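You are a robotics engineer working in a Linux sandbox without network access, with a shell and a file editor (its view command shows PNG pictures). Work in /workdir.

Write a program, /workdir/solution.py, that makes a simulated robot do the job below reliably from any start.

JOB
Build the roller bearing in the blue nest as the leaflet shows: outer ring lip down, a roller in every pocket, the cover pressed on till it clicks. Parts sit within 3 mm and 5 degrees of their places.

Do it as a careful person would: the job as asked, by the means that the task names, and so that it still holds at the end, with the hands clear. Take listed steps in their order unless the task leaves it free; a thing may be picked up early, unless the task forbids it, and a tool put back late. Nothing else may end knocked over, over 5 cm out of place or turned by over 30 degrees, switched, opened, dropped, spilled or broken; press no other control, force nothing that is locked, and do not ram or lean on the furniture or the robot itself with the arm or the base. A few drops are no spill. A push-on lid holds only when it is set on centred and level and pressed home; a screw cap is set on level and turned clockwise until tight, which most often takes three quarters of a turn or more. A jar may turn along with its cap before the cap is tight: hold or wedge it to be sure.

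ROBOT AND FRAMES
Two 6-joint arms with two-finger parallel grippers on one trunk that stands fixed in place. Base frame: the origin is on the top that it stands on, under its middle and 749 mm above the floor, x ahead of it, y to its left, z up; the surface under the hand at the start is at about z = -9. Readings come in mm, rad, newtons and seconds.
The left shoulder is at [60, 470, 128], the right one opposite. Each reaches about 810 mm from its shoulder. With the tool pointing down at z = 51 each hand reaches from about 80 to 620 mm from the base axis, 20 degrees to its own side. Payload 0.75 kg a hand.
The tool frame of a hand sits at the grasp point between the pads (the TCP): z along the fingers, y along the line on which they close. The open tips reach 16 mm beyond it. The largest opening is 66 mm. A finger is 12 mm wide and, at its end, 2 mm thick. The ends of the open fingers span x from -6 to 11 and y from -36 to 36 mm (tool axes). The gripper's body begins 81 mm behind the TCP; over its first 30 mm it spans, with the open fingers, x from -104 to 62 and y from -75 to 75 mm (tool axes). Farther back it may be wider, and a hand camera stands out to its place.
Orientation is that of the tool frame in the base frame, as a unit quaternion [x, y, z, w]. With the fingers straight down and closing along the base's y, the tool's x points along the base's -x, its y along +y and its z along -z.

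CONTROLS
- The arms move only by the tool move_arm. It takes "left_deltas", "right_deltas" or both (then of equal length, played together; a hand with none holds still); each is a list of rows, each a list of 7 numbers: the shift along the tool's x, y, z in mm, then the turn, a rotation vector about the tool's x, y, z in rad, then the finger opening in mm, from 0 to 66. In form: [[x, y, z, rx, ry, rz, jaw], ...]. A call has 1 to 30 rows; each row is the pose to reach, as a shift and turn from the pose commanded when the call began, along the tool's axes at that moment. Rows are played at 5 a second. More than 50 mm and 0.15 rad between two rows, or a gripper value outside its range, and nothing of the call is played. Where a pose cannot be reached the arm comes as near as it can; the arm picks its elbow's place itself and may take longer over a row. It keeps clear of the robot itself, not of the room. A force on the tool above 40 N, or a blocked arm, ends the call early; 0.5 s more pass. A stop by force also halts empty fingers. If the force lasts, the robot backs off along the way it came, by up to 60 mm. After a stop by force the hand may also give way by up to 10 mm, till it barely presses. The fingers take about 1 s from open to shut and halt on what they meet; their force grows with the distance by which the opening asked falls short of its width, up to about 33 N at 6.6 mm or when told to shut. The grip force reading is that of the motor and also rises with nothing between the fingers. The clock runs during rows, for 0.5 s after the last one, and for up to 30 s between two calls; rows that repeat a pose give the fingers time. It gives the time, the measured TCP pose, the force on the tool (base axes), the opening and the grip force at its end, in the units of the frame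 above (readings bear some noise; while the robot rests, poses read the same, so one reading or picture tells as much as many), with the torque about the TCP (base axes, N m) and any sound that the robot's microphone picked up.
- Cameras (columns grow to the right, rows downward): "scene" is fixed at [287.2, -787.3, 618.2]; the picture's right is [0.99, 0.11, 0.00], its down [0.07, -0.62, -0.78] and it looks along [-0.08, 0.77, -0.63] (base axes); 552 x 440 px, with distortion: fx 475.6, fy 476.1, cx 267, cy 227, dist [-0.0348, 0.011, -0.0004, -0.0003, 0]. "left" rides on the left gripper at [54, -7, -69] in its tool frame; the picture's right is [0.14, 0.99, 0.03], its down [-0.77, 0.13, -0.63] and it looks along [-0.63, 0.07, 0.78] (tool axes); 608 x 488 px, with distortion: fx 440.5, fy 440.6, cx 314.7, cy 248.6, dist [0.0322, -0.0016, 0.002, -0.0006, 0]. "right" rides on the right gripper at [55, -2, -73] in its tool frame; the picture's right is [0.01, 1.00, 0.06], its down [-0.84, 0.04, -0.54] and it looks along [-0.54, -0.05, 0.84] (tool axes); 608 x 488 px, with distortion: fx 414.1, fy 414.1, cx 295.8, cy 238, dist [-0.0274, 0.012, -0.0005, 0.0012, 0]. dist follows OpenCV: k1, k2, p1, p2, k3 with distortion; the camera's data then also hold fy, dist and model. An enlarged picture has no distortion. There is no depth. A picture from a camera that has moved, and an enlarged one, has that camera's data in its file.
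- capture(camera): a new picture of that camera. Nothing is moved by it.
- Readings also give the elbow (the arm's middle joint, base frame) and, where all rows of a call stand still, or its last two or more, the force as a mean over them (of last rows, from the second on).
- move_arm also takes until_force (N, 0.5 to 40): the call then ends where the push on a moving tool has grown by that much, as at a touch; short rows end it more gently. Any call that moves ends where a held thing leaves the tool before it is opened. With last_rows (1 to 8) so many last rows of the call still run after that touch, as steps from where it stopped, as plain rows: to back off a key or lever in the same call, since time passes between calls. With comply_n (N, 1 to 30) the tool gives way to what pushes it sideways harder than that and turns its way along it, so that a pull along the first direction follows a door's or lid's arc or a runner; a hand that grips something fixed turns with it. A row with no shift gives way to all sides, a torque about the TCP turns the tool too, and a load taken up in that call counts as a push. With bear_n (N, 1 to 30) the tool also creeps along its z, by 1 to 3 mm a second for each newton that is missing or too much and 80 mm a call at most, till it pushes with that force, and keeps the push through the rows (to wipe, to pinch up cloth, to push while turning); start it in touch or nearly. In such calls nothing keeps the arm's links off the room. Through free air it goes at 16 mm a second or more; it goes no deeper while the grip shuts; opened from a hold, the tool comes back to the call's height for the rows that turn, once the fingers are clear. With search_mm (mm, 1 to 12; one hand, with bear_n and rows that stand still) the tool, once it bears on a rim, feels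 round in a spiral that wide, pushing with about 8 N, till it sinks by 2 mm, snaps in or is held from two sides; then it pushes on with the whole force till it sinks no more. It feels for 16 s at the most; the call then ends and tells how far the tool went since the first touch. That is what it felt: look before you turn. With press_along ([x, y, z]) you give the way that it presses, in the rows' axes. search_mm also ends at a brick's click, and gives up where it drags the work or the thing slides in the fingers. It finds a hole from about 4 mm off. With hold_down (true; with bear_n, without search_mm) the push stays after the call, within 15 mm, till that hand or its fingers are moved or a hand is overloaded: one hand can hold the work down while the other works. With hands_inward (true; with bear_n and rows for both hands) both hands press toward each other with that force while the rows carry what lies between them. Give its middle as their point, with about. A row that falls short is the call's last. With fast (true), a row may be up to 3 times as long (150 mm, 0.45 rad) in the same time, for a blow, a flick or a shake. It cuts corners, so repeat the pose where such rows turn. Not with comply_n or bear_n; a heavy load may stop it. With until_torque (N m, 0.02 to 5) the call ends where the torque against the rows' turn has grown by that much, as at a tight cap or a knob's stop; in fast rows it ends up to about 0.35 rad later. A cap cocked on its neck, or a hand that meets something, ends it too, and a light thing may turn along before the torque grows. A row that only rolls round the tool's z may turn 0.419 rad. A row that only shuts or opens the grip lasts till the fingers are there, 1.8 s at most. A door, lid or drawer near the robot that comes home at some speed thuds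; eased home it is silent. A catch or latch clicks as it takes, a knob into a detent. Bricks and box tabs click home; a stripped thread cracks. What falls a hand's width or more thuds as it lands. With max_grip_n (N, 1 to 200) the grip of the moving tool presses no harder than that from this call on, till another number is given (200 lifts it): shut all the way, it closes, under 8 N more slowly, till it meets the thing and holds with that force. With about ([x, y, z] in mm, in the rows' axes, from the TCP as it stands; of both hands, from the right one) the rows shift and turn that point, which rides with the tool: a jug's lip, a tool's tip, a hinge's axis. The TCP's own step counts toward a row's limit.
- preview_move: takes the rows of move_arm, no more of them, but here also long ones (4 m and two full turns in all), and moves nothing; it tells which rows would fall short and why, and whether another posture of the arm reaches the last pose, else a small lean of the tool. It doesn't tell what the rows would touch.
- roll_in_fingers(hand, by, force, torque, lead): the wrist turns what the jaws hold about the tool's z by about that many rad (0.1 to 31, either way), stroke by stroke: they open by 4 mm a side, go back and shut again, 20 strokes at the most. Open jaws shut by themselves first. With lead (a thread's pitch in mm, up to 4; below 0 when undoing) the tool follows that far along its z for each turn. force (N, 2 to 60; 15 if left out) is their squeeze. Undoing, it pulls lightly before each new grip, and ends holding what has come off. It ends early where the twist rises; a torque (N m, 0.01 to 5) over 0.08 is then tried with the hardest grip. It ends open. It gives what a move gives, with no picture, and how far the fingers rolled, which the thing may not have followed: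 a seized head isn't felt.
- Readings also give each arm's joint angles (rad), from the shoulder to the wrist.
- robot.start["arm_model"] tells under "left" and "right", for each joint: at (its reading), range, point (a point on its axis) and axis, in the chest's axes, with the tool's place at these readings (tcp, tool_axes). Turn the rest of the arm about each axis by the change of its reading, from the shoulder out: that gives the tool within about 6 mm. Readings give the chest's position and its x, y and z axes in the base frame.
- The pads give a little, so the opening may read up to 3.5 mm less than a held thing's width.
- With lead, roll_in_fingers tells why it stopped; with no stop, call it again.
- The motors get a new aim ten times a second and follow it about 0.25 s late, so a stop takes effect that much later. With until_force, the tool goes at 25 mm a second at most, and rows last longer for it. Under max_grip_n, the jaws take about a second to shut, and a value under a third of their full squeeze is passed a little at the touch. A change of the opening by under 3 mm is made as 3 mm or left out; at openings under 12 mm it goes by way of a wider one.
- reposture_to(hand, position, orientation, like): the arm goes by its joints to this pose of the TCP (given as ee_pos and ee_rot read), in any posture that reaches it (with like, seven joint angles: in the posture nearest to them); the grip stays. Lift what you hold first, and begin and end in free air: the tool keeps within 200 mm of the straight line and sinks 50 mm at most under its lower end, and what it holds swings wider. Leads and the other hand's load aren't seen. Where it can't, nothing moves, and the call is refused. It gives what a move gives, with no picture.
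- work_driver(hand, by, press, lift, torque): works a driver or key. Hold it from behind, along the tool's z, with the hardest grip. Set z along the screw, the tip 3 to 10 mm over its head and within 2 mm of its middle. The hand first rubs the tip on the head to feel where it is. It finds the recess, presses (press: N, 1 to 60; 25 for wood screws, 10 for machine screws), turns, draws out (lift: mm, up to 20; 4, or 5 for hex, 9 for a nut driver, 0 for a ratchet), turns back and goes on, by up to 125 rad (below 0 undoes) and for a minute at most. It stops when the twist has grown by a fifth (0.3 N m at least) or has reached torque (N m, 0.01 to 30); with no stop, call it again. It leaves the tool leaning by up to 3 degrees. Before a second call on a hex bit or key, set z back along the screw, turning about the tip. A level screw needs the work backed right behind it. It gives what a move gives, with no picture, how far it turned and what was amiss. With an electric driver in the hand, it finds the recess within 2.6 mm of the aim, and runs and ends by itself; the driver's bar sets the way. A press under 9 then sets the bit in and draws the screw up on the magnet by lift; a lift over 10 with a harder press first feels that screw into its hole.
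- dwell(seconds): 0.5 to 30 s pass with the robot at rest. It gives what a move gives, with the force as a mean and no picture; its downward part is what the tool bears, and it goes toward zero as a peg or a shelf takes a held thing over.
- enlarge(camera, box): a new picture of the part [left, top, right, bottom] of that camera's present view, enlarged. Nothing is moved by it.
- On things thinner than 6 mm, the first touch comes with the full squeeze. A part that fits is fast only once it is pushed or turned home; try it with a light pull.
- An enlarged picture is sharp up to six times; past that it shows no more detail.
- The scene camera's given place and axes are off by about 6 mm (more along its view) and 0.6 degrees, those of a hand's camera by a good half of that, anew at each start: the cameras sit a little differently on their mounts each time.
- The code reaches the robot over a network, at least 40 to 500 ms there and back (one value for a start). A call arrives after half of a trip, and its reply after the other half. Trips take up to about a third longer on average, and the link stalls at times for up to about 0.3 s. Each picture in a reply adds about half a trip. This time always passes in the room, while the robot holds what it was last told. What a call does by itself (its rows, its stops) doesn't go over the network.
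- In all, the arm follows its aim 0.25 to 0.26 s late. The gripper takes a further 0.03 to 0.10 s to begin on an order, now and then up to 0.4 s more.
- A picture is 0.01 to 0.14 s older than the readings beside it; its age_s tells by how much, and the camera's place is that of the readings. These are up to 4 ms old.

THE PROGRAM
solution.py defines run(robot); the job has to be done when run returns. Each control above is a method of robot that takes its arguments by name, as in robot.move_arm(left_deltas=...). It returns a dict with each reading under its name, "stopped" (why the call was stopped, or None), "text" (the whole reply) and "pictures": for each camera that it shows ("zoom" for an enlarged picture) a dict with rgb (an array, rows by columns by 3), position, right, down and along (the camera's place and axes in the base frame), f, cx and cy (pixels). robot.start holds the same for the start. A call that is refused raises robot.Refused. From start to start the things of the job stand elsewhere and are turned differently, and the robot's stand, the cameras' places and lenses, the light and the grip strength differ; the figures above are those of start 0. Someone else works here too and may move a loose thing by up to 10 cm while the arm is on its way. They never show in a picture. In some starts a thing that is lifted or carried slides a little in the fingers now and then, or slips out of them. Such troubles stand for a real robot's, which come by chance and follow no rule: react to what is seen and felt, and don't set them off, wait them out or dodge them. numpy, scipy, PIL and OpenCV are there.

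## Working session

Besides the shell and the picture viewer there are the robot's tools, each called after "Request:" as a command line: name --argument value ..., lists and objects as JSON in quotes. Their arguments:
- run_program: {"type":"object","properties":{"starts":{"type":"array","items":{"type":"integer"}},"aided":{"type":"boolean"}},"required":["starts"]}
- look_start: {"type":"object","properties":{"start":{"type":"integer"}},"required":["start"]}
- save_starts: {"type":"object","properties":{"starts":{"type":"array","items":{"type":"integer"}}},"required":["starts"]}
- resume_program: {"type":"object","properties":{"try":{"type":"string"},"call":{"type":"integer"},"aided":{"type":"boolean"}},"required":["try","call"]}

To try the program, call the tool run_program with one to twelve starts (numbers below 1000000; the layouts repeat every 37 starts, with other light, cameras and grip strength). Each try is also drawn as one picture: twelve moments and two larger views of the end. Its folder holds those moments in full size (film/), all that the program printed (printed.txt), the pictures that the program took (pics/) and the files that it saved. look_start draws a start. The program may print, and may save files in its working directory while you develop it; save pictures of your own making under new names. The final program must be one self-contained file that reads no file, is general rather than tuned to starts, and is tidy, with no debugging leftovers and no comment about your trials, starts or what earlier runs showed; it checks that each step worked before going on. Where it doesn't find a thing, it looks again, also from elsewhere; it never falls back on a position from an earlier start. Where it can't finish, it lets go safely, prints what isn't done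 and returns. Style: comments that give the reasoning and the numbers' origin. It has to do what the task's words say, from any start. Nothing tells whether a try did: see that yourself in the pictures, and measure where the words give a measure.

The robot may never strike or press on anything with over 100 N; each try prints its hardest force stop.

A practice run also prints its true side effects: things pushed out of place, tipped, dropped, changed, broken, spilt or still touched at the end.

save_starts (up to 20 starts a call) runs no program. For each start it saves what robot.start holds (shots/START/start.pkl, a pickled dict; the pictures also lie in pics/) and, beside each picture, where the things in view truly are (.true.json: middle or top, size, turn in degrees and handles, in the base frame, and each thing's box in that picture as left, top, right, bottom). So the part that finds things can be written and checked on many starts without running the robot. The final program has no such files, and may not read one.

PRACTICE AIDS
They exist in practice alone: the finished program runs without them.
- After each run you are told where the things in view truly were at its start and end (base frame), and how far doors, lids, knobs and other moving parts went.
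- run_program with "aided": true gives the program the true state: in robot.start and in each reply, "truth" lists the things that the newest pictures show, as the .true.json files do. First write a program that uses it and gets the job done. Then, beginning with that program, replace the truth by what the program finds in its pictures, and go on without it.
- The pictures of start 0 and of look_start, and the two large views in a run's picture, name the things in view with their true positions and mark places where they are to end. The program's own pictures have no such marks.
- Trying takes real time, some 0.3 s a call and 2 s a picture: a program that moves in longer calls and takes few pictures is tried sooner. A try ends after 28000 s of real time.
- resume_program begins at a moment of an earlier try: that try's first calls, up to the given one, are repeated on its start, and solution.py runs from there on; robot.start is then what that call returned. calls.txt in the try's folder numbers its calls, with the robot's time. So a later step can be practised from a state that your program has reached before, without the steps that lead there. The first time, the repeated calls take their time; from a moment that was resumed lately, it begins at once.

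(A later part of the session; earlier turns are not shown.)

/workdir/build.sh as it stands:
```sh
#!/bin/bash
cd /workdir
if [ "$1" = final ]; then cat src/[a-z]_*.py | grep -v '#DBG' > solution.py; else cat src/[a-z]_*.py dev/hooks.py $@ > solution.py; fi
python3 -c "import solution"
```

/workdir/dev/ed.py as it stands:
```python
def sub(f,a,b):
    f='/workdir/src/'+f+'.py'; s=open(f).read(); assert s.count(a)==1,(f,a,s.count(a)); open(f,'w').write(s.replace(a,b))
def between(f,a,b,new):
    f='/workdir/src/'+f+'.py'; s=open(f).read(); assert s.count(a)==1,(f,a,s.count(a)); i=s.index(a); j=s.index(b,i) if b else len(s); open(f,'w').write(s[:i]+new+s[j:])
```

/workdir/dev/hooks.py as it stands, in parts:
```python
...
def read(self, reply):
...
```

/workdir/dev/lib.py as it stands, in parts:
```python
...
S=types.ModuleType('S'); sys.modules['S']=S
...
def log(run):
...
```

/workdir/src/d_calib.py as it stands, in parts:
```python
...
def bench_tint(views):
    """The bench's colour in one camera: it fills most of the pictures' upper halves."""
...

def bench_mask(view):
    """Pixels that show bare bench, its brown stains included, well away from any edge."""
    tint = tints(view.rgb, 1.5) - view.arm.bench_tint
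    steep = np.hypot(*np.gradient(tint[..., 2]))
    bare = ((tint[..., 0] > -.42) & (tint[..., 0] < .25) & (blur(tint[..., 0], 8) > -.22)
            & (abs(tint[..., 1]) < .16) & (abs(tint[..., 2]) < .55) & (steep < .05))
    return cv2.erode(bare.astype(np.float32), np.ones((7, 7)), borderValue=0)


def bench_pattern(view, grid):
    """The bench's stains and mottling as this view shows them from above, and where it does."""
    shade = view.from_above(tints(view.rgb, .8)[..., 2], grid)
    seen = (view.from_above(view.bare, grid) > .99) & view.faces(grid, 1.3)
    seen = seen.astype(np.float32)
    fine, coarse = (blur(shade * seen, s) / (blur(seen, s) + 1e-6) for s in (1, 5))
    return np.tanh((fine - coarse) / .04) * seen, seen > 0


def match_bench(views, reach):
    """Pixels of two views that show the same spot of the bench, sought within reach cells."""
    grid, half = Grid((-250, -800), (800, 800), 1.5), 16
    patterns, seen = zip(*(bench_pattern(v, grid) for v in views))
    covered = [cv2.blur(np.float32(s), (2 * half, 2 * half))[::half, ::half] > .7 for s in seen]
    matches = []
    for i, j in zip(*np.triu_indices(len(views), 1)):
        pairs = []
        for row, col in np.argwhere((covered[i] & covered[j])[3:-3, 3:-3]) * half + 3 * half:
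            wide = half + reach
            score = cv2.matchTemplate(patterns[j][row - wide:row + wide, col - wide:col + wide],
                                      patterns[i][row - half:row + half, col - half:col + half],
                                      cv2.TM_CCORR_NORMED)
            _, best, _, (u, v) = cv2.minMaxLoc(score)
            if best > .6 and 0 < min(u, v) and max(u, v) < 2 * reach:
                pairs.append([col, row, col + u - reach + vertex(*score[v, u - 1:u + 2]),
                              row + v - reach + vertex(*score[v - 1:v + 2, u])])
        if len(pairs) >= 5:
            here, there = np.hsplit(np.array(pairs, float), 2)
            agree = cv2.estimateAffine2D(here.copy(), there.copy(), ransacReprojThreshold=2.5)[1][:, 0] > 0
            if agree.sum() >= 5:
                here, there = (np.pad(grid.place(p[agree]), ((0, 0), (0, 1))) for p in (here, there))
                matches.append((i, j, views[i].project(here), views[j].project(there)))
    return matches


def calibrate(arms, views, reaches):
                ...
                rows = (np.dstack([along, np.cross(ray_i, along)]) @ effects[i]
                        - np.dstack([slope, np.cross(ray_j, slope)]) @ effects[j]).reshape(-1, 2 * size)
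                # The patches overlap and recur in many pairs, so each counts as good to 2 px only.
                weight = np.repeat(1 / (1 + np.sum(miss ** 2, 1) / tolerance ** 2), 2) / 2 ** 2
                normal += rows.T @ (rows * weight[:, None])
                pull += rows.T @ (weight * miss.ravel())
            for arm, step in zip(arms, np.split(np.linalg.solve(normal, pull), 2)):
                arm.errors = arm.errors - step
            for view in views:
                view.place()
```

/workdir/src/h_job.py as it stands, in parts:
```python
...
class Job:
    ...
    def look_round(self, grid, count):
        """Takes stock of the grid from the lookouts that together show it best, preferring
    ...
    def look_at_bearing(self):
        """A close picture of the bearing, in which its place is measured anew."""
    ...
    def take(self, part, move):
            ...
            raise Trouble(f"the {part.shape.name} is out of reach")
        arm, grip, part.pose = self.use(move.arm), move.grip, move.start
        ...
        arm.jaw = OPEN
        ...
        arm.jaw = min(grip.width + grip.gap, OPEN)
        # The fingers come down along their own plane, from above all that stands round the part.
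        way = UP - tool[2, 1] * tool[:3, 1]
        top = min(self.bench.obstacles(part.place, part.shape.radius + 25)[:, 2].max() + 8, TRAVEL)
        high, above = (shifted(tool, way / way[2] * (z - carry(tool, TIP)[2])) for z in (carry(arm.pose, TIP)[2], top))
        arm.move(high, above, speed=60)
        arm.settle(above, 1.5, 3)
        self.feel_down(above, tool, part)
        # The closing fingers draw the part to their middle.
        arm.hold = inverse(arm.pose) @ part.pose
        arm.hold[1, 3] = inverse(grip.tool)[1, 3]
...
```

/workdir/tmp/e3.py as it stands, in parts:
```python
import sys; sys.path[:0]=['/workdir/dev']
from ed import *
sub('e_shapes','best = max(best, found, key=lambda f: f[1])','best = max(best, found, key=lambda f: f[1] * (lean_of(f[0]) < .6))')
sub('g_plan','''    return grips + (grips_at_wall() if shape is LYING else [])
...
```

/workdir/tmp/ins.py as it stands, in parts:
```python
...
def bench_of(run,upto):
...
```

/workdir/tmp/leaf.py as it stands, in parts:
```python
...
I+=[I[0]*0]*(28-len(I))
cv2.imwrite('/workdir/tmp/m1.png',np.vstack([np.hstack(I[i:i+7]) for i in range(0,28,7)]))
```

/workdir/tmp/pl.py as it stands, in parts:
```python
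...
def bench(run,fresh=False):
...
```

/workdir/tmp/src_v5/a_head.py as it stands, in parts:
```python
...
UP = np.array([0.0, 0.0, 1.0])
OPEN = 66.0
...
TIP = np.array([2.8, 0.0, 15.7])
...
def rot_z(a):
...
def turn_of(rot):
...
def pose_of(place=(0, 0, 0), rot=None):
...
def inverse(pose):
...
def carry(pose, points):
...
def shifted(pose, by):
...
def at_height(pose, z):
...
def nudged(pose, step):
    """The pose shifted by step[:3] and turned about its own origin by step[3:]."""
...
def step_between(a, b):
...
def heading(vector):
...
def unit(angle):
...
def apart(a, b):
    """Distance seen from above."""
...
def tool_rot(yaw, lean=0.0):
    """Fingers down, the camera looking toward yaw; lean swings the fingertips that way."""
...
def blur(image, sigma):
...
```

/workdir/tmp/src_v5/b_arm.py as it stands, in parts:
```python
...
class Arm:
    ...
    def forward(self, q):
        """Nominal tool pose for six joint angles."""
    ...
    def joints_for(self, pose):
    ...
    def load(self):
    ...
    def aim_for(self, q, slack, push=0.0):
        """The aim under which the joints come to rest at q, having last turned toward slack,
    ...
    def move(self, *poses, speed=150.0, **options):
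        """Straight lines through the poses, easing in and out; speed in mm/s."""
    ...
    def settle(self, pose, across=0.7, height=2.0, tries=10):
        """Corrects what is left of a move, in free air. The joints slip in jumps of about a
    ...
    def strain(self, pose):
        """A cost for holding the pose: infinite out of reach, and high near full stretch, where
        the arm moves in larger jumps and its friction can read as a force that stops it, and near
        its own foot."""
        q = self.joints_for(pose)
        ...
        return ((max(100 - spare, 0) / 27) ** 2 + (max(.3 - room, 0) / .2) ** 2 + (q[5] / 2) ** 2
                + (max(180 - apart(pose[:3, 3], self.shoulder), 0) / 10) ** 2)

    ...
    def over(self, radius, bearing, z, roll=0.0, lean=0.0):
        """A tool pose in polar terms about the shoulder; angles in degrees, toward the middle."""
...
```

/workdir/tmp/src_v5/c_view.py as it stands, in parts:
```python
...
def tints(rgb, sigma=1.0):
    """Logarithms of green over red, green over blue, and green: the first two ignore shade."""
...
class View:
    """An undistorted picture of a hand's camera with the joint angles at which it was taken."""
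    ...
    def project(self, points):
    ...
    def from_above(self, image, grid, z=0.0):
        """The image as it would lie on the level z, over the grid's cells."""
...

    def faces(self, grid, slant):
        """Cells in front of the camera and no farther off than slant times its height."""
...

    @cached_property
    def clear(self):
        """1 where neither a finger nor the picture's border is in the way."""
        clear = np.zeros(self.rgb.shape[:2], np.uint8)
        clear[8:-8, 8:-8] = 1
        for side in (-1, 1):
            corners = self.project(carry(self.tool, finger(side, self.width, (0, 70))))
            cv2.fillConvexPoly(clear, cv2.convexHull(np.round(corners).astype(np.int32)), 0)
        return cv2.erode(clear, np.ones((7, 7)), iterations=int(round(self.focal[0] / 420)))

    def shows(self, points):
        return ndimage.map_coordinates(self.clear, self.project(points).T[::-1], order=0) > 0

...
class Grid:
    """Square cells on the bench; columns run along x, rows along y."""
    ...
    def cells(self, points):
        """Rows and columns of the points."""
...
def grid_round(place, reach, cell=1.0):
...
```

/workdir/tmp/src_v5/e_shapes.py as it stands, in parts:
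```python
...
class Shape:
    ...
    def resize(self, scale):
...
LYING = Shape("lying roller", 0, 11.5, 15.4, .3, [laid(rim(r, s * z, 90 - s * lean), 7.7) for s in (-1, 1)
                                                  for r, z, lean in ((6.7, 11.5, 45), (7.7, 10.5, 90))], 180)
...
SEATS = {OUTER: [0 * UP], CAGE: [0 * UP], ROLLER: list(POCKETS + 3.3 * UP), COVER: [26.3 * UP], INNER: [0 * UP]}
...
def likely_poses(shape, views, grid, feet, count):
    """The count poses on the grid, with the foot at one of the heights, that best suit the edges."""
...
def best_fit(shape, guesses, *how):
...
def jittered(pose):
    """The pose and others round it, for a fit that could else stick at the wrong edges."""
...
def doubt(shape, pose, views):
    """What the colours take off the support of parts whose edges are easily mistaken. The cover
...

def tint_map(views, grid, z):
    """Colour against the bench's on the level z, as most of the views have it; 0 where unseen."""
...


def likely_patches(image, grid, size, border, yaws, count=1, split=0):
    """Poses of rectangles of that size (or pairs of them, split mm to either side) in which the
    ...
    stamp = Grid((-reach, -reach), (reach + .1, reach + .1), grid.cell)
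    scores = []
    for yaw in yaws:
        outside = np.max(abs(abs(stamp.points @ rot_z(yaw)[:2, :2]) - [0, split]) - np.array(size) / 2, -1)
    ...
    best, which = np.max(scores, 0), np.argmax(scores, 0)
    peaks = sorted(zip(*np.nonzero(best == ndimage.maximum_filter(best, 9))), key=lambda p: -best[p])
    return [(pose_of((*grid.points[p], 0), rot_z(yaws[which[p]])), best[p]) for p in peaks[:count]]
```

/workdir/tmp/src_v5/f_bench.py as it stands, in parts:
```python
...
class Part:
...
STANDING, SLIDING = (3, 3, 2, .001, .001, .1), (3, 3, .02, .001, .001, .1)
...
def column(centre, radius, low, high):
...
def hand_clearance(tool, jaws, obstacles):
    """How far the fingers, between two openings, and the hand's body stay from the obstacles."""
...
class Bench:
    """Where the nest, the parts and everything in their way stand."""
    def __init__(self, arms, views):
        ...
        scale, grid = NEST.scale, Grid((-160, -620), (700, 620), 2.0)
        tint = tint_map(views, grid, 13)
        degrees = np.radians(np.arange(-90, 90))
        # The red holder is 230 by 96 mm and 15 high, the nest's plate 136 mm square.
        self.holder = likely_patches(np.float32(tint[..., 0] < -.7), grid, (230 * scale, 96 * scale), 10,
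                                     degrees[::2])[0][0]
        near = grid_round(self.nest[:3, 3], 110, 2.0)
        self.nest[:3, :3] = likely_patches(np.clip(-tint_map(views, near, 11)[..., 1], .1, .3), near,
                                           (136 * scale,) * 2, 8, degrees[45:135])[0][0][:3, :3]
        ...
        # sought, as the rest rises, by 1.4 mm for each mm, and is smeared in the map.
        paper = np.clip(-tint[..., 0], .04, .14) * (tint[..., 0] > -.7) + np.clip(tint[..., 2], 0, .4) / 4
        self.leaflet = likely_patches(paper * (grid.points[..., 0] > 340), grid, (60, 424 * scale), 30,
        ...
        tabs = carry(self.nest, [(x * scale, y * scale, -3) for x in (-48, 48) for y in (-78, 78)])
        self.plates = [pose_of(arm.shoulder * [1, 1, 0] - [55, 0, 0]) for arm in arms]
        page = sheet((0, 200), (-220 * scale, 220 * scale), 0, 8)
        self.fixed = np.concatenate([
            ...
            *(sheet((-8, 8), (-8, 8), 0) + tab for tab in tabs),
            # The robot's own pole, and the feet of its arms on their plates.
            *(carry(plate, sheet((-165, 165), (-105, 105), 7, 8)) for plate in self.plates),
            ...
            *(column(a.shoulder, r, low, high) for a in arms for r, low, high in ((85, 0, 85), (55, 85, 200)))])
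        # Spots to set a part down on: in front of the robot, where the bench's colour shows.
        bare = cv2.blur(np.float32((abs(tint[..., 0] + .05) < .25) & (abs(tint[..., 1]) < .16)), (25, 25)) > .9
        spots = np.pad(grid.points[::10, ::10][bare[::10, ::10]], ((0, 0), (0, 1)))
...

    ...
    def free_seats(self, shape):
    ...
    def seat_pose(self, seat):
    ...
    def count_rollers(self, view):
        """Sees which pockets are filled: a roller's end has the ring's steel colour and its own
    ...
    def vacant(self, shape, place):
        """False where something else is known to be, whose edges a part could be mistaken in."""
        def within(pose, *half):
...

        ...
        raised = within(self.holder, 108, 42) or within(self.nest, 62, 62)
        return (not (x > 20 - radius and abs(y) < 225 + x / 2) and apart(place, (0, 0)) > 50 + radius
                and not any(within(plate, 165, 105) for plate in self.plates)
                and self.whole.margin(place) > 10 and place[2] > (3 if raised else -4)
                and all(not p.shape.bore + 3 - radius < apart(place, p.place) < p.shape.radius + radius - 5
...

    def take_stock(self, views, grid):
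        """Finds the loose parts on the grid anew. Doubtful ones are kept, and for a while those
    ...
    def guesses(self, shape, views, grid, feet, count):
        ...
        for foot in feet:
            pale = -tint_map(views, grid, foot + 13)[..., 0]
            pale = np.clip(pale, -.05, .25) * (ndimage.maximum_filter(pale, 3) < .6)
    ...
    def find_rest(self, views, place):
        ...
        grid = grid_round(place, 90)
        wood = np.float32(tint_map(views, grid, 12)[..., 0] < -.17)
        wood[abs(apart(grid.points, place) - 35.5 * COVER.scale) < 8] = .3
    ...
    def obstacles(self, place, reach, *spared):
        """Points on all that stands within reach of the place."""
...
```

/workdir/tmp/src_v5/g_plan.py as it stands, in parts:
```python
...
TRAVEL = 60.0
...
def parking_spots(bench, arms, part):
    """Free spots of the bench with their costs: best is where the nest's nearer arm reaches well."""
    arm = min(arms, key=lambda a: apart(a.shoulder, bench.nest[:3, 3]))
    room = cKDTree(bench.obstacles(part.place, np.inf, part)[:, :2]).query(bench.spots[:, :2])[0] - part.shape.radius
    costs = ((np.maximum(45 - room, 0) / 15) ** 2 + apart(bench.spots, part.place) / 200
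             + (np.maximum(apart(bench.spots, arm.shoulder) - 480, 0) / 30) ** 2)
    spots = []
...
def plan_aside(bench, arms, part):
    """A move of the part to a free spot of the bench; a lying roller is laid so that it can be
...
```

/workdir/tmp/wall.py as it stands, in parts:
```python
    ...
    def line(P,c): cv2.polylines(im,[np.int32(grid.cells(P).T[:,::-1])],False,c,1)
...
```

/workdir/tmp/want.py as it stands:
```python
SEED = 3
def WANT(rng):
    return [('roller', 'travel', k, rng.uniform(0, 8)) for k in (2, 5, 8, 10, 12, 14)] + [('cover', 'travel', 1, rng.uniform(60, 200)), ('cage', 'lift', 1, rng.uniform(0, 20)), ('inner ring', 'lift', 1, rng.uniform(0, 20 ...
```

```bash
cd /workdir && python3 - <<'EOF'
import sys; sys.path.insert(0,'dev')
from ed import *
# masks as bytes, kept by the view
sub('d_calib','''def bench_mask(view):
    """Pixels that show bare bench, its brown stains included, well away from any edge."""
    tint = tints(view.rgb, 1.5) - view.arm.bench_tint
    steep = np.hypot(*np.gradient(tint[..., 2]))
    bare = ((tint[..., 0] > -.42) & (tint[..., 0] < .25) & (blur(tint[..., 0], 8) > -.22)
            & (abs(tint[..., 1]) < .16) & (abs(tint[..., 2]) < .55) & (steep < .05))
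    return cv2.erode(bare.astype(np.float32), np.ones((7, 7)), borderValue=0)


''','')
sub('c_view','''    def shows(self, points):''','''    @cached_property
    def bare(self):
        """1 where the bare bench shows, its brown stains included, well away from any edge."""
        tint = tints(self.rgb, 1.5) - self.arm.bench_tint
        steep = np.hypot(*np.gradient(tint[..., 2]))
        bare = ((tint[..., 0] > -.42) & (tint[..., 0] < .25) & (blur(tint[..., 0], 8) > -.22)
                & (abs(tint[..., 1]) < .16) & (abs(tint[..., 2]) < .55) & (steep < .05))
        return cv2.erode(np.uint8(bare), np.ones((7, 7)), borderValue=0)

    def shows(self, points):''')
sub('h_job','''        for view in views:
            view.bare = bench_mask(view)
''','')
between('d_calib','def bench_pattern','    matches = []','''def bench_pattern(view, grid, half):
    """The bench's stains and mottling as this view shows them from above (as bytes, to save
    memory), and which patches of twice half cells it covers."""
    shade = view.from_above(tints(view.rgb, .8)[..., 2], grid)
    seen = np.float32((view.from_above(np.float32(view.bare), grid) > .99) & view.faces(grid, 1.3))
    fine, coarse = (blur(shade * seen, s) / (blur(seen, s) + 1e-6) for s in (1, 5))
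    covered = cv2.blur(seen, (2 * half, 2 * half))[::half, ::half] > .7
    return np.int8(127 * np.tanh((fine - coarse) / .04) * seen), covered


def match_bench(views, reach):
    """Pixels of two views that show the same spot of the bench, sought within reach cells."""
    grid, half = Grid((-250, -800), (800, 800), 1.5), 16
    patterns, covered = zip(*(bench_pattern(v, grid, half) for v in views))
''')
sub('d_calib','''            wide = half + reach
            score = cv2.matchTemplate(patterns[j][row - wide:row + wide, col - wide:col + wide],
                                      patterns[i][row - half:row + half, col - half:col + half],
                                      cv2.TM_CCORR_NORMED)
''','''            area, patch = (np.float32(patterns[k][row - size:row + size, col - size:col + size])
                           for k, size in ((j, half + reach), (i, half)))
            score = cv2.matchTemplate(area, patch, cv2.TM_CCORR_NORMED)
''')
between('e_shapes','def tint_map','def likely_patches','''def tint_map(views, grid, z, channel):
    """One of the tints against the bench's on the level z, as most of the views have it; 0 where unseen."""
    # Whole hundredths keep the stack of views small.
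    layers, count = np.full((len(views), *grid.shape), 127, np.int8), np.zeros(grid.shape, np.uint8)
    for view, layer in zip(views, layers):
        seen = (view.from_above(view.clear, grid, z) > 0) & view.faces(grid, 1.3)
        tint = view.from_above((tints(view.rgb, .7) - view.arm.bench_tint)[..., channel], grid, z)
        layer[seen], count = np.clip(np.round(100 * tint[seen]), -127, 127), count + seen
    layers.sort(0)
    return np.take_along_axis(layers, count[None] // 2, 0)[0] * np.float32(count > 0) / 100


''')
between('e_shapes','''    scores = []
    for yaw in yaws:''','    peaks = sorted','''    best, which = np.full_like(image, -np.inf), np.zeros_like(image)
    for yaw in yaws:
        outside = np.max(abs(abs(stamp.points @ rot_z(yaw)[:2, :2]) - [0, split]) - np.array(size) / 2, -1)
        core, whole = (np.clip(.5 + (margin - outside) / grid.cell, 0, 1) for margin in (0, border))
        score = cv2.filter2D(image, -1, core / core.sum() - (whole - core) / (whole - core).sum())
        which[score > best], best = yaw, np.maximum(best, score)
''')
sub('e_shapes','rot_z(yaws[which[p]])','rot_z(float(which[p]))')
sub('f_bench','''        tint = tint_map(views, grid, 13)
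''','''        green, yellow, light = (tint_map(views, grid, 13, channel) for channel in range(3))
''')
sub('f_bench','np.float32(tint[..., 0] < -.7)','np.float32(green < -.7)')
sub('f_bench','-tint_map(views, near, 11)[..., 1]','-tint_map(views, near, 11, 1)')
sub('f_bench','np.clip(-tint[..., 0], .04, .14) * (tint[..., 0] > -.7) + np.clip(tint[..., 2], 0, .4) / 4','np.clip(-green, .04, .14) * (green > -.7) + np.clip(light, 0, .4) / 4')
sub('f_bench','(abs(tint[..., 0] + .05) < .25) & (abs(tint[..., 1]) < .16)','(abs(green + .05) < .25) & (abs(yellow) < .16)')
sub('f_bench','-tint_map(views, grid, foot + 13)[..., 0]','-tint_map(views, grid, foot + 13, 0)')
sub('f_bench','tint_map(views, grid, 12)[..., 0]','tint_map(views, grid, 12, 0)')
EOF
python3 tmp/mem.py
```

```text
import peak 81 now 81 cpu 0.6
views peak 128 now 128 cpu 1.5
masks peak 133 now 129 cpu 1.5
cal peak 221 now 198 cpu 19.4
>find_nest peak 221 now 216 cpu 19.4
<find_nest peak 275 now 220 cpu 25.9
>take_stock peak 275 now 239 cpu 30.8
found outer ring [231.84, 155.68, 0.21] 0.64
found cover [547.52, 237.74, 11.82] 0.81
found cage [359.75, 122.35, -0.0] 0.64
found inner ring [230.67, 313.04, 0.16] 0.66
found roller [423.6, 51.15, -0.0] 0.7
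found roller [122.15, -340.37, -0.0] 0.69
found roller [150.74, -106.71, -0.0] 0.67
found roller [404.73, -101.62, -0.0] 0.66
found roller [189.4, 52.46, 0.0] 0.66
found roller [368.87, -209.72, -0.01] 0.63
found roller [378.14, -133.84, -0.0] 0.59
found roller [177.26, -274.9, 0.0] 0.58
found roller [389.97, -358.06, -0.0] 0.51
found roller [306.69, -463.98, -0.0] 0.49
<take_stock peak 304 now 259 cpu 49.6
bench peak 304 now 259 cpu 49.6
[array([-0.02, -0.  , -0.  ,  0.06, -0.  ,  0.03,  0.1 ,  1.87,  5.67, -0.  ,  0.  ,  1.22,  0.66, -3.97, -0.  ,  0.  , -0.  ]), array([-0.01,  0.  , -0.  ,  0.03,  0.01,  0.01, -0.1 , -1.87,  6.49,  0.  ,  0.  , -2.37, -1.19,  2.67,  0.  ,  0.  ,  0.  ])]
```

```bash
cd /workdir && cat > tmp/foot.py <<'EOF'
import sys; sys.path[:0]=['/workdir/dev']
from lib import *
D=log('029_start72'); V=[D['view'](n) for n in list(range(1,47))+list(range(108,190))]
V=[v for v in V if v.focal[0]<900]
ims=[]
for c in ((60,-470),(60,470),(0,0)):
  for z in (2,):
    g=Grid((c[0]-90,c[1]-130),(c[0]+150,c[1]+130),.5); st=[]
    for v in V:
        m=(v.from_above(v.clear,g,z)>0)&v.faces(g,1.3)
        if m.any(): st.append(np.where(m[...,None],v.from_above(v.rgb,g,z).astype(np.float32),np.nan))
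    im=np.nan_to_num(np.nanmedian(st,0)); im=np.uint8(255*(im/255)**.6).copy()
    for k in range(-120,150,20):
        x=int((k+90)*2); y=int((k+130)*2)
        cv2.line(im,(x,0),(x,8),(255,255,0)); cv2.putText(im,str(k),(x-8,20),0,.35,(255,255,0))
        cv2.line(im,(0,y),(8,y),(255,255,0)); cv2.putText(im,str(k),(10,y+3),0,.35,(255,255,0))
    for k in range(-120,150,20):
        for l in range(-120,150,20): cv2.circle(im,(int((k+90)*2),int((l+130)*2)),1,(255,255,0))
    ims.append(im); print(len(st))
cv2.imwrite('tmp/m1.png',np.hstack(ims)[...,::-1])
W=[D['view'](n) for n in range(108,114)]
for x in (140,145,150,155):
  for y in (-385,-390,-395):
    p,s=best_fit(LYING,[pose_of((x,y,2),rot_z(a)) for a in np.arange(0,3.1,.3)],W,STANDING)
    if s>.3: print(p[:3,3],np.degrees(heading(p[:3,0])),s,doubt(LYING,p,W))
print(D['arms'][1].shoulder,D['arms'][1].errors,D['arms'][1].limits)
EOF
python3 tmp/foot.py 2>&1 | grep -v -i warn
```

```text
  im=np.nan_to_num(np.nanmedian(st,0)); im=np.uint8(255*(im/255)**.6).copy()
26
24
65
[ 138.75 -388.58    4.84] 67.85790625755169 0.4213197969543147 0.5668301552534103
[ 156.83 -388.19   -3.43] 0.45444284093825277 0.3127962085308057 0.04677783846855163
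[ 156.86 -394.39    2.45] 1.1729302178285568 0.3240223463687151 0.05384890139102935
[ 156.83 -395.99    3.02] 1.573970517519956 0.38461538461538464 0.0030966714024543707
[  60. -470.  128.] [-0.01 -0.    0.    0.05 -0.    0.04 -0.15 -1.92  4.13  0.    0.    1.81  0.6  -6.02  0.   -0.    0.  ] [[-3.05  3.05]
 [-1.82  1.22]
 [ 0.03  3.11]
 [-3.05  3.05]
 [-1.83  2.2 ]
 [-3.05  3.05]]
```

View /workdir/tmp/m1.png

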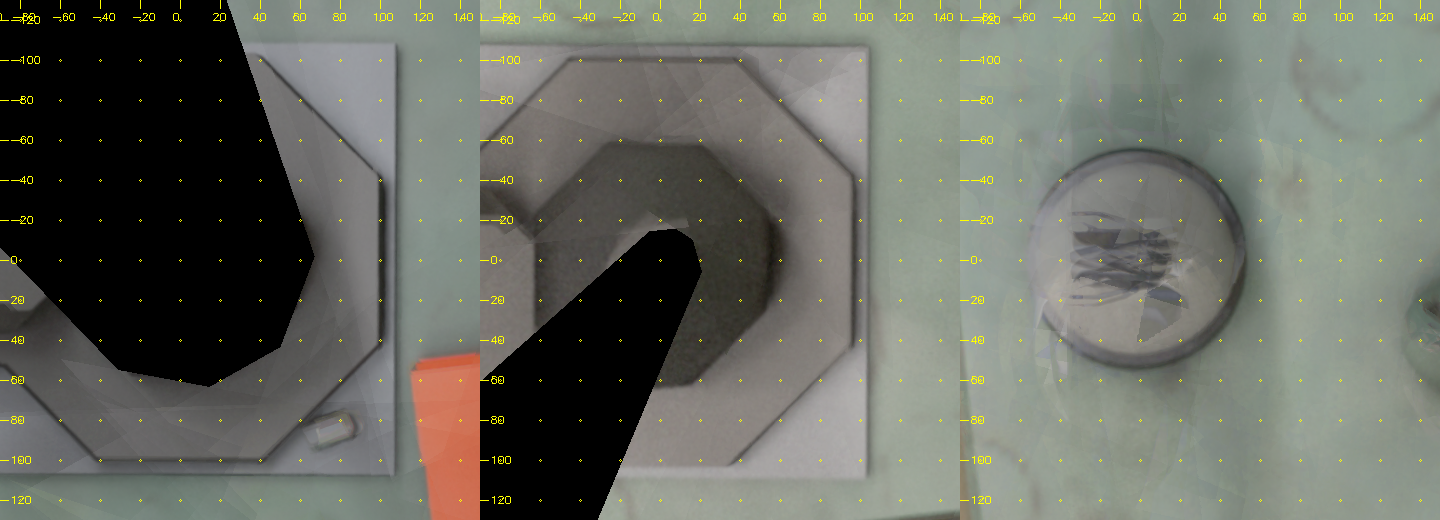

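```bash
cd /workdir && cat > tmp/foot2.py <<'EOF'
import sys; sys.path[:0]=['/workdir/dev']
from lib import *
D=log('029_start72'); V=[D['view'](n) for n in list(range(108,190))]
P=np.array([137,-386,8.])
V=[v for v in V if v.shows(P[None])[0]]
print(len(V))
for z in (-2,0,2,4,6,8):
    p,s=best_fit(LYING,[q for a in (-.35,) for q in jittered(pose_of((137,-386,z),rot_z(a)))],V,SLIDING)
    print(p[:3,3],np.degrees(heading(p[:3,0])),s,doubt(LYING,p,V))
ims=[]
for v in V[:12]:
    u=v.project(P).astype(int); im=cv2.getRectSubPix(v.rgb,(90,90),tuple(map(float,u))); ims.append(cv2.resize(np.uint8(255*(im/255)**.7),None,fx=3,fy=3,interpolation=cv2.INTER_CUBIC)[...,::-1])
cv2.imwrite('tmp/m1.png',np.vstack([np.hstack(ims[:4]),np.hstack(ims[4:8])]))
EOF
python3 tmp/foot2.py 2>&1 | grep -v -i warn
```

```text
7
[ 135.94 -384.82   -2.  ] -19.833735234477338 0.3609022556390977 0.0
[ 135.69 -384.49    0.  ] -18.377293756143285 0.42355889724310775 0.0
[ 136.01 -384.78    2.  ] -17.03664768075625 0.3417085427135678 0.0003263592720031683
[ 137.06 -384.32    4.  ] -19.650790030049716 0.3015463917525773 0.0
[ 137.52 -384.44    6.  ] -23.522906336645715 0.2830188679245283 0.03934284448623657
[ 137.99 -384.73    8.  ] -21.368576986674338 0.2297650130548303 0.06604050993919372
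Traceback (most recent call last):
  File "/workdir/tmp/foot2.py", line 13, in <module>
    cv2.imwrite('tmp/m1.png',np.vstack([np.hstack(ims[:4]),np.hstack(ims[4:8])]))
                             ~~~~~~~~~^^^^^^^^^^^^^^^^^^^^^^^^^^^^^^^^^^^^^^^^^^
ValueError: all the input array dimensions except for the concatenation axis must match exactly, but along dimension 1, the array at index 0 has size 1080 and the array at index 1 has size 810
```

View /workdir/tmp/m1.png

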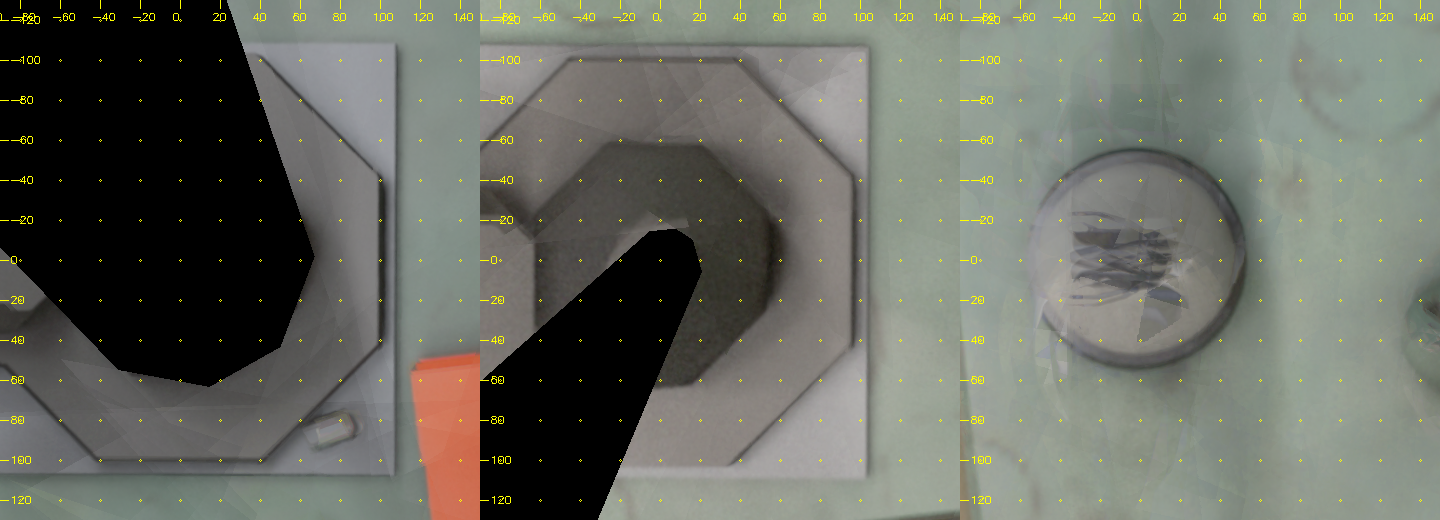

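```bash
cd /workdir && python3 - <<'EOF'
import sys; sys.path.insert(0,'dev')
from ed import *
sub('f_bench','''        self.plates = [pose_of(arm.shoulder * [1, 1, 0] - [55, 0, 0]) for arm in arms]
''','''        # The robot's own pole and its arms stand on round feet: their middles and radii.
        self.feet = [((0, 0), 53)] + [(arm.shoulder, 100) for arm in arms]
''')
between('f_bench','''            # The robot's own pole, and the feet''','''        # Spots to set''','''            column((0, 0), 53, 0, 55), column((0, 0), 38, 55, 400),
            *(column(a.shoulder, *sizes) for a in arms for sizes in ((100, 0, 15), (85, 0, 85), (55, 85, 200)))])
''')
sub('f_bench','''abs(y) < 225 + x / 2) and apart(place, (0, 0)) > 50 + radius
                and not any(within(plate, 165, 105) for plate in self.plates)
''','''abs(y) < 225 + x / 2)
                and all(apart(place, middle) > size + radius - 7 for middle, size in self.feet)
''')
EOF
cat > tmp/foot3.py <<'EOF'
import sys; sys.path[:0]=['/workdir/tmp']
from ins import *
D,B=bench_of('029_start72',11); S.note=note
P=np.array([136,-384.5,0.])
for a,b,g in ((108,113,grid_round(np.array([136,-269.]),165)),(119,148,B.whole),(160,189,B.whole)):
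    V=[D['view'](n) for n in range(a,b+1)]
    G=B.guesses(LYING,V,g,[0,13],1); print(len(G),[ (i,p[:3,3]) for i,p in enumerate(G) if apart(p[:3,3],P)<8], sum(v.shows(P[None])[0] for v in V))
    G=likely_poses(LYING,V,g,[0],400); G=[p for p in G if B.vacant(LYING,p[:3,3])]; print(len(G),[ (i,p[:3,3],heading(p[:3,0])) for i,p in enumerate(G) if apart(p[:3,3],P)<8])
    G=likely_patches(np.clip(tint_map(V,g,13,2),-1,.3),g,(21,10),4,np.radians(np.arange(0,180,6)),200); G=[(p,c) for p,c in G if B.vacant(LYING,p[:3,3])]; print(len(G),[ (i,p[:3,3],c,heading(p[:3,0])) for i,(p,c) in enumerate(G) if apart(p[:3,3],P)<8])
    G=likely_patches(np.clip(tint_map(V,g,13,1)-tint_map(V,g,13,0),-.1,.3),g,(21,10),4,np.radians(np.arange(0,180,6)),200); G=[(p,c) for p,c in G if B.vacant(LYING,p[:3,3])]; print(len(G),[ (i,p[:3,3],c,heading(p[:3,0])) for i,(p,c) in enumerate(G) if apart(p[:3,3],P)<8])
    B.parts=[]; B.take_stock(V,g)
p=Part(LYING,pose_of(P,rot_z(-.33))); B.parts=[p]
m=plan_aside(B,D['arms'],p); print(m.cost,m.arm.hand,m.start@m.grip.tool,m.grip[1:],m.goal[:3,3])
EOF
python3 tmp/foot3.py; grep -n "capture\|enlarge" runs/029_start72/calls.txt | sed -n '107,108p'
```

```text
19 [] 3
178 [(1, array([ 137., -388.,    0.]), np.float64(1.0471975511965976))]
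158 [(0, array([ 136., -383.,    0.]), np.float32(0.70287734), np.float64(2.8274333477020264))]
180 [(53, array([ 142., -384.,    0.]), np.float32(0.067094505), np.float64(2.5132741928100586))]
89 [] 2
225 [(4, array([ 137., -388.,    0.]), np.float64(1.0471975511965976)), (93, array([ 138., -381.,    0.]), np.float64(1.3089969389957472))]
107 [(0, array([ 136., -383.,    0.]), np.float32(0.6000037), np.float64(2.8274333477020264))]
133 []
found cover [372.85, 215.98, 11.76] 0.71
found inner ring [157.36, 37.44, -0.02] 0.65
found roller [292.31, -60.94, 15.36] 0.65
88 [] 1
246 []
78 []
110 []
found cover [372.56, 215.78, 12.12] 0.74
found inner ring [156.92, 37.57, 0.14] 0.59
found roller [292.31, -60.44, 14.59] 0.63
42.53918476554103 right [[  -0.86    0.3    -0.42  151.96]
 [   0.43    0.86   -0.27 -379.61]
 [   0.28   -0.41   -0.87   24.56]
 [   0.      0.      0.      1.  ]] (np.float64(15.62706478756956), 10.91715976331361, 6, array([[-0.95,  0.  , -0.31, 13.51],
       [ 0.06,  0.98, -0.19, 12.34],
       [ 0.3 , -0.2 , -0.93, 19.35],
       [ 0.  ,  0.  ,  0.  ,  1.  ]])) [ 300. -480.    0.]
471:471 868.9 s enlarge
480:480 886.8 s capture
```

```bash
cd /workdir && python3 - <<'EOF'
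import sys; sys.path.insert(0,'dev')
from ed import *
between('f_bench','''        # A lying roller has few edges''','''        return poses''','''        # A lying roller has few edges, but mirrors the ceiling in a band of 21 by 10 mm that is
        # less green than the bench and lighter than the plates under the robot's feet.
        poses, others, yaws = [], cKDTree(np.r_[self.rest, self.fixed]), np.radians(np.arange(0, 180, 6))
        for foot in feet:
            pale = -tint_map(views, grid, foot + 13, 0)
            pale = np.clip(pale, -.05, .25) * (ndimage.maximum_filter(pale, 3) < .6)
            light = np.minimum(tint_map(views, grid, foot + 13, 2), .3)
            poses += [at_height(pose, foot) for image, most, least in ((pale, 60, .05), (light, 20, .35))
                      for pose, contrast in likely_patches(image, grid, (21, 10), 4, yaws, most)
                      if contrast > least and others.query(pose[:3, 3] + (foot + 8) * UP)[0] > 5]
''')
EOF
cat > dev/resume.py <<'EOF'

import glob as _glob
def _resume(run, upto, doing):
    D = pickle.load(open(f'/workdir/runs/{run}/log.pkl', 'rb'))
    fs = [f for f in sorted(_glob.glob(f'/workdir/runs/{run}/pics/*.png'), key=lambda f: int(f.split('/')[-1].split('_')[0])) if '/000_' not in f]
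    ji = Job.__init__
    def init(self, robot):
        now = dict(robot.start)
        class R:
            start, Refused = D['start'], robot.Refused
            def __getattr__(s, k): return getattr(robot, k)
        ji(self, R())
        now = robot.dwell(seconds=.5)
        for a, e in zip(self.arms, D['errors']):
            a.errors = e; a.read(now); a.aim = a.aim_for(a.q, a.slack)
    def bearings(self):
        A = {a.hand: a for a in self.arms}
        V = []
        for d, f in zip(D['views'][:46], fs):
            V.append(View(A[d['hand']], dict(d['pic'], rgb=cv2.imread(f)[..., ::-1]))); V[-1].width = d['width']; V[-1].arm.sample = V[-1]
        for a in self.arms: a.bench_tint = bench_tint([v for v in V if v.arm is a])
        B = self.bench = Bench(self.arms, V)
        B.nest = D['nest'].copy()
        B.fitted = [Part(sh, B.seat_pose(s), seat=s) for sh in SEATS for s in SEATS[sh]][:upto]
        B.parts = [p for p in B.parts if p.shape.bore and B.free_seats(p.shape)]
        self.arm = min(self.arms, key=lambda a: a.pose[2, 3])
        place = carry(self.arm.pose, TIP)
        if upto >= 2: B.count_rollers(self.look_at_bearing())
        self.look_round(grid_round(place, 165), 6)
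    Job.__init__, Job.get_bearings = init, bearings
EOF
echo "_resume('029_start72', 2, None)" > tmp/want.py; ./build.sh dev/resume.py tmp/want.py; sed -n 476,481p runs/029_start72/calls.txt
```

```text
476 878.4 s move_arm
477 880.2 s move_arm
478 881.8 s move_arm
479 886.4 s move_arm
480 886.8 s capture
481 889.5 s move_arm
```

Request:
resume_program --try "029_start72" --call 478

```text
start 72: the program ran to its end; ended at 2246 s after 796 calls; force stops 0; side effects: none; picture: runs/031_start72/film.png
truly, at the start (base frame, mm): 
truly, at the end (base frame, mm): 
Stopped because no loose roller was found. Not done: 1 x roller, 1 x cover, 1 x inner ring, the click.
fitted 11 click False circles 0 presses 0 stops 0
 57 the fingers do not get round the lying roller
 64 the fingers do not get round the lying roller
106 the fingers do not get round the lying roller
113 the fingers do not get round the lying roller
154 no loose roller was found
196 the fingers do not get round the lying roller
202 the arm's way is blocked
243 no loose roller was found
```

```bash
cd /workdir && awk '$1>=47 && $1<=113' runs/031_start72/notes.txt | grep -v "found [oci]\| way" | cut -c1-260 | head -50
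```

```text
 47   bearing [-0.2 0.0 -0.0]
 47   pockets 9 [70 -12 79 76 72 75 68 68 64 69]
 53 found lying roller [136.0 -384.4 0.0] 0.37
 56 upright costs 100.55
 56 TAKE lying roller [136.0 -384.4 0.0] -> [300.0 -480.0 0.0] right 42.50 lean -16.39 tip -0.41 True roll [58.00 2.00]
 57   see [0.2 0.9 0.0] 0.70 0.04
 57    ! right right hand out of reach, approached as far as the arm can: row 2 (row 2: the arm would meet the robot's body; short by 8.0 mm and 0.0 rad)
 57    ! right right hand out of reach, approached as far as the arm can: row 1 (row 1: the arm would meet the robot's body; short by 4.0 mm and 0.0 rad)
 57   at grip [2.4 10.5 24.2 0.1 0.3 -0.5]
 57 TROUBLE the fingers do not get round the lying roller
 63 found lying roller [135.7 -384.2 -0.0] 0.46
 63 upright costs 110.25
 63 TAKE lying roller [135.7 -384.2 -0.0] -> [120.0 -300.0 0.0] right 48.84 lean -24.00 roll [-11.00 -3.00]
 64   see [-0.3 0.5 0.0] 0.75 0.01
 64    ! right right hand out of reach, approached as far as the arm can: row 2 (row 2: the arm would meet the robot's body; short by 7.0 mm and 0.0 rad)
 64    ! right right hand out of reach, approached as far as the arm can: row 1 (row 1: the arm would meet the robot's body; short by 6.0 mm and 0.017 rad)
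 64    ! right right hand out of reach, approached as far as the arm can: row 1 (row 1: the arm would meet the robot's body; short by 4.0 mm and 0.0 rad)
 64   at grip [2.9 9.9 58.9 0.2 -0.3 0.4]
 64 TROUBLE the fingers do not get round the lying roller
 70 found lying roller [135.9 -384.5 -0.0] 0.41
105 found lying roller [135.5 -384.3 -0.0] 0.36
105 upright costs 108.87
105 TAKE lying roller [135.5 -384.3 -0.0] -> [400.0 -380.0 0.0] right 85.71 lean 34.00 roll [171.00 -101.00]
106   see [0.7 0.4 0.0] 0.72 0.03
106    ! right right hand out of reach, approached as far as the arm can: row 3 (row 3: the arm would meet the robot's body; short by 4.0 mm and 0.0 rad)
106    ! right right hand out of reach, approached as far as the arm can: row 1 (row 1: the arm would meet the robot's body; short by 8.0 mm and 0.052 rad)
106    ! right right hand out of reach, approached as far as the arm can: row 1 (row 1: the arm would meet the robot's body; short by 4.0 mm and 0.017 rad)
106   at grip [1.1 7.3 62.5 0.4 -0.2 -0.0]
106 TROUBLE the fingers do not get round the lying roller
112 found lying roller [135.7 -384.1 -0.0] 0.55
112 upright costs 108.72
112 TAKE lying roller [135.7 -384.1 -0.0] -> [400.0 -380.0 0.0] right 79.43 lean 34.00 roll [172.00 -101.00]
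113   see [0.9 0.8 0.0] 0.66 0.07
113    ! right right hand out of reach, approached as far as the arm can: row 3 (row 3: the arm would meet the robot's body; short by 5.0 mm and 0.0 rad)
113    ! right right hand out of reach, approached as far as the arm can: row 1 (row 1: the arm would meet the robot's body; short by 7.0 mm and 0.035 rad)
113    ! right right hand out of reach, approached as far as the arm can: row 1 (row 1: the arm would meet the robot's body; short by 7.0 mm and 0.017 rad)
113   at grip [1.7 7.2 59.9 0.5 -0.2 -0.4]
113 TROUBLE the fingers do not get round the lying roller
```

```bash
cd /workdir && cat > tmp/probe.py <<'EOF'
_resume('029_start72', 2, None)
def build(self):
    arm = self.arms[1]
    def ok(pose):
        s = inverse(arm.forward(arm.aim)) @ arm.forward(arm.joints_for(pose))
        try: t = arm.robot.preview_move(right_deltas=[[*map(float, s[:3, 3]), *map(float, turn_of(s[:3, :3])), 30.]])['text']
        except Exception as e: t = 'EXC ' + str(e)
        return t
    arm.move(arm.over(200, 50, 80))
    print(ok(arm.over(200, 50, 60))[:300])
    print(ok(arm.over(100, 50, 20))[:500])
    for z in (4, 60):
      for roll in (0, 90, 170):
        for lean in (0, 15, 30, 45, 55):
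            row = ''
            for r in (108, 114, 120, 130, 140, 150, 160, 175):
                a = np.radians(48)
                pose = pose_of(arm.shoulder * [1, 1, 0] + r * unit(a) + z * UP, tool_rot(a, -np.radians(lean)) @ rot_z(np.radians(roll))) @ pose_of(-TIP)
                t = ok(pose)
                row += 'B' if 'body' in t else 'x' if 'short by' in t else '.'
            print(z, roll, lean, row)
Job.build = build
EOF
./build.sh dev/resume.py tmp/probe.py
```

```text
(no output)
```

Request:
resume_program --try "029_start72" --call 478

```text
start 72: the program ran to its end; ended at 909 s after 244 calls; force stops 0; side effects: none; picture: runs/032_start72/film.png
truly, at the start (base frame, mm): 
truly, at the end (base frame, mm): 
every row is in reach
right hand would fall short: row 1 (row 1: the arm would meet the robot's body; short by 34.0 mm and 0.0 rad; no clear posture reaches the last pose from here)
4 0 0 BBB.....
4 0 15 ........
4 0 30 ........
4 0 45 ........
4 0 55 ........
4 90 0 BBBBBBB.
4 90 15 BBBBBB..
4 90 30 BBBBB...
4 90 45 BBBB....
4 90 55 BBBB....
4 170 0 BBBBBBB.
4 170 15 BBBBB...
4 170 30 BBB.....
4 170 45 BBB.....
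4 170 55 BB......
60 0 0 B.......
60 0 15 B.......
60 0 30 B.......
60 0 45 B.......
60 0 55 ........
60 90 0 BBBBBB..
60 90 15 BBBBB...
60 90 30 BBBBB...
60 90 45 BBBB....
60 90 55 BBBB....
60 170 0 BBBBB...
60 170 15 BBBB....
60 170 30 BBB.....
60 170 45 BBB.....
60 170 55 BB......
The bearing is built.
fitted None click False circles 0 presses 0 stops 0
```

```bash
cd /workdir && python3 - <<'EOF'
import sys; sys.path.insert(0,'dev')
from ed import *
sub('b_arm','''and near
        its own foot."""''','''and near
        its own foot, from which the robot keeps a rolled hand farther off."""''')
sub('b_arm','''+ (max(180 - apart(pose[:3, 3], self.shoulder), 0) / 10) ** 2)''','''+ (max(140 + 45 * min(abs(q[5]), 1) - apart(pose[:3, 3], self.shoulder), 0) / 6) ** 2)''')
sub('f_bench','(85, 0, 85)','(70, 0, 85)')
sub('g_plan','''+ (np.maximum(apart(bench.spots, arm.shoulder) - 480, 0) / 30) ** 2)''','''+ ((reach - np.clip(reach, 260, 480)) / 30) ** 2)''')
sub('g_plan','''    arm = min(arms, key=lambda a: apart(a.shoulder, bench.nest[:3, 3]))
''','''    reach = apart(bench.spots, min((a.shoulder for a in arms), key=lambda s: apart(s, bench.nest[:3, 3])))
''')
between('h_job','''        # The fingers come down along their own plane''','''        arm.settle(above, 1.5, 3)''','''        # The fingers come down along their own plane, from above all that stands round the part.
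        # They get there in a straight line if there is room for that.
        way = UP - tool[2, 1] * tool[:3, 1]
        top = min(self.bench.obstacles(part.place, part.shape.radius + 25)[:, 2].max() + 8, TRAVEL)
        high, above = (shifted(tool, way / way[2] * (z - carry(tool, TIP)[2])) for z in (carry(arm.pose, TIP)[2], top))
        halfway = nudged(above, step_between(above, arm.pose) / 2)
        roomy = min(hand_clearance(halfway, (0, OPEN), self.bench.obstacles(part.place, 240))) > 18
        arm.move(halfway if roomy else high, above, speed=60)
''')
EOF
./build.sh dev/resume.py tmp/want.py
```

```text
(no output)
```

Request:
resume_program --try "029_start72" --call 478

```text
start 72: the program ran to its end; ended at 2210 s after 781 calls; force stops 0; side effects: none; picture: runs/033_start72/film.png
truly, at the start (base frame, mm): 
truly, at the end (base frame, mm): 
Stopped because the arm's way is blocked. Not done: 1 x roller, 1 x cover, 1 x inner ring, the click.
fitted 11 click False circles 0 presses 0 stops 0
 57 the fingers do not get round the lying roller
 63 the arm's way is blocked
104 the arm's way is blocked
110 the arm's way is blocked
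151 no loose roller was found
192 the arm's way is blocked
233 the arm's way is blocked
274 no loose roller was found
```

```bash
cd /workdir && awk '$1>=47 && $1<=104' runs/033_start72/notes.txt | grep -v "found [oci]\| way " | sed 's/right right hand out of reach, approached as far as the arm can//' | cut -c1-200 | head -30
```

```text
 47   bearing [-0.2 -0.0 -0.2]
 47   pockets 9 [74 -15 75 75 68 73 68 72 70 72]
 53 found lying roller [136.1 -384.1 0.0] 0.41
 56 upright costs 171.07
 56 TAKE lying roller [136.1 -384.1 0.0] -> [140.0 -220.0 0.0] right 32.96 lean -24.00 roll [-12.00 -33.00]
 57   see [-0.7 0.2 0.0] 0.76 0.00
 57    ! : row 4 (row 4: the arm would meet the robot's body; short by 14.0 mm and 0.017 rad)
 57    ! : row 1 (row 1: the arm would meet the robot's body; short by 9.0 mm and 0.07 rad)
 57    ! : row 1 (row 1: the arm would meet the robot's body; short by 5.0 mm and 0.017 rad)
 57   at grip [2.7 9.6 33.8 -0.4 0.0 0.7]
 57 TROUBLE the fingers do not get round the lying roller
 63 found lying roller [135.8 -384.4 -0.0] 0.47
 63 upright costs 225.29
 63 TAKE lying roller [135.8 -384.4 -0.0] -> [320.0 -480.0 0.0] right 110.94 lean -17.63 tip -0.20 False roll [46.00 -10.00]
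 63    ! : row 28 (row 28: the arm would meet the robot's body; short by 8.0 mm and 0.07 rad)
 63    ! : row 1 (row 1: the arm would meet the robot's body; short by 4.0 mm and 0.035 rad)
 63    ! : row 1 (row 1: the arm would meet the robot's body; short by 4.0 mm and 0.035 rad)
 69 found lying roller [135.6 -384.5 -0.0] 0.39
104 found lying roller [136.6 -380.9 -0.0] 0.37
104 upright costs 177.27
104 TAKE lying roller [136.6 -380.9 -0.0] -> [320.0 -460.0 0.0] right 102.63 lean 0.00 tip -0.41 True roll [80.00 13.00]
104    ! : row 6 (row 6: the arm would meet the robot's body; short by 4.0 mm and 0.052 rad)
104    ! : row 1 (row 1: the arm would meet the robot's body; short by 4.0 mm and 0.035 rad)
104    ! : row 1 (row 1: the arm would meet the robot's body; short by 4.0 mm and 0.035 rad)
```

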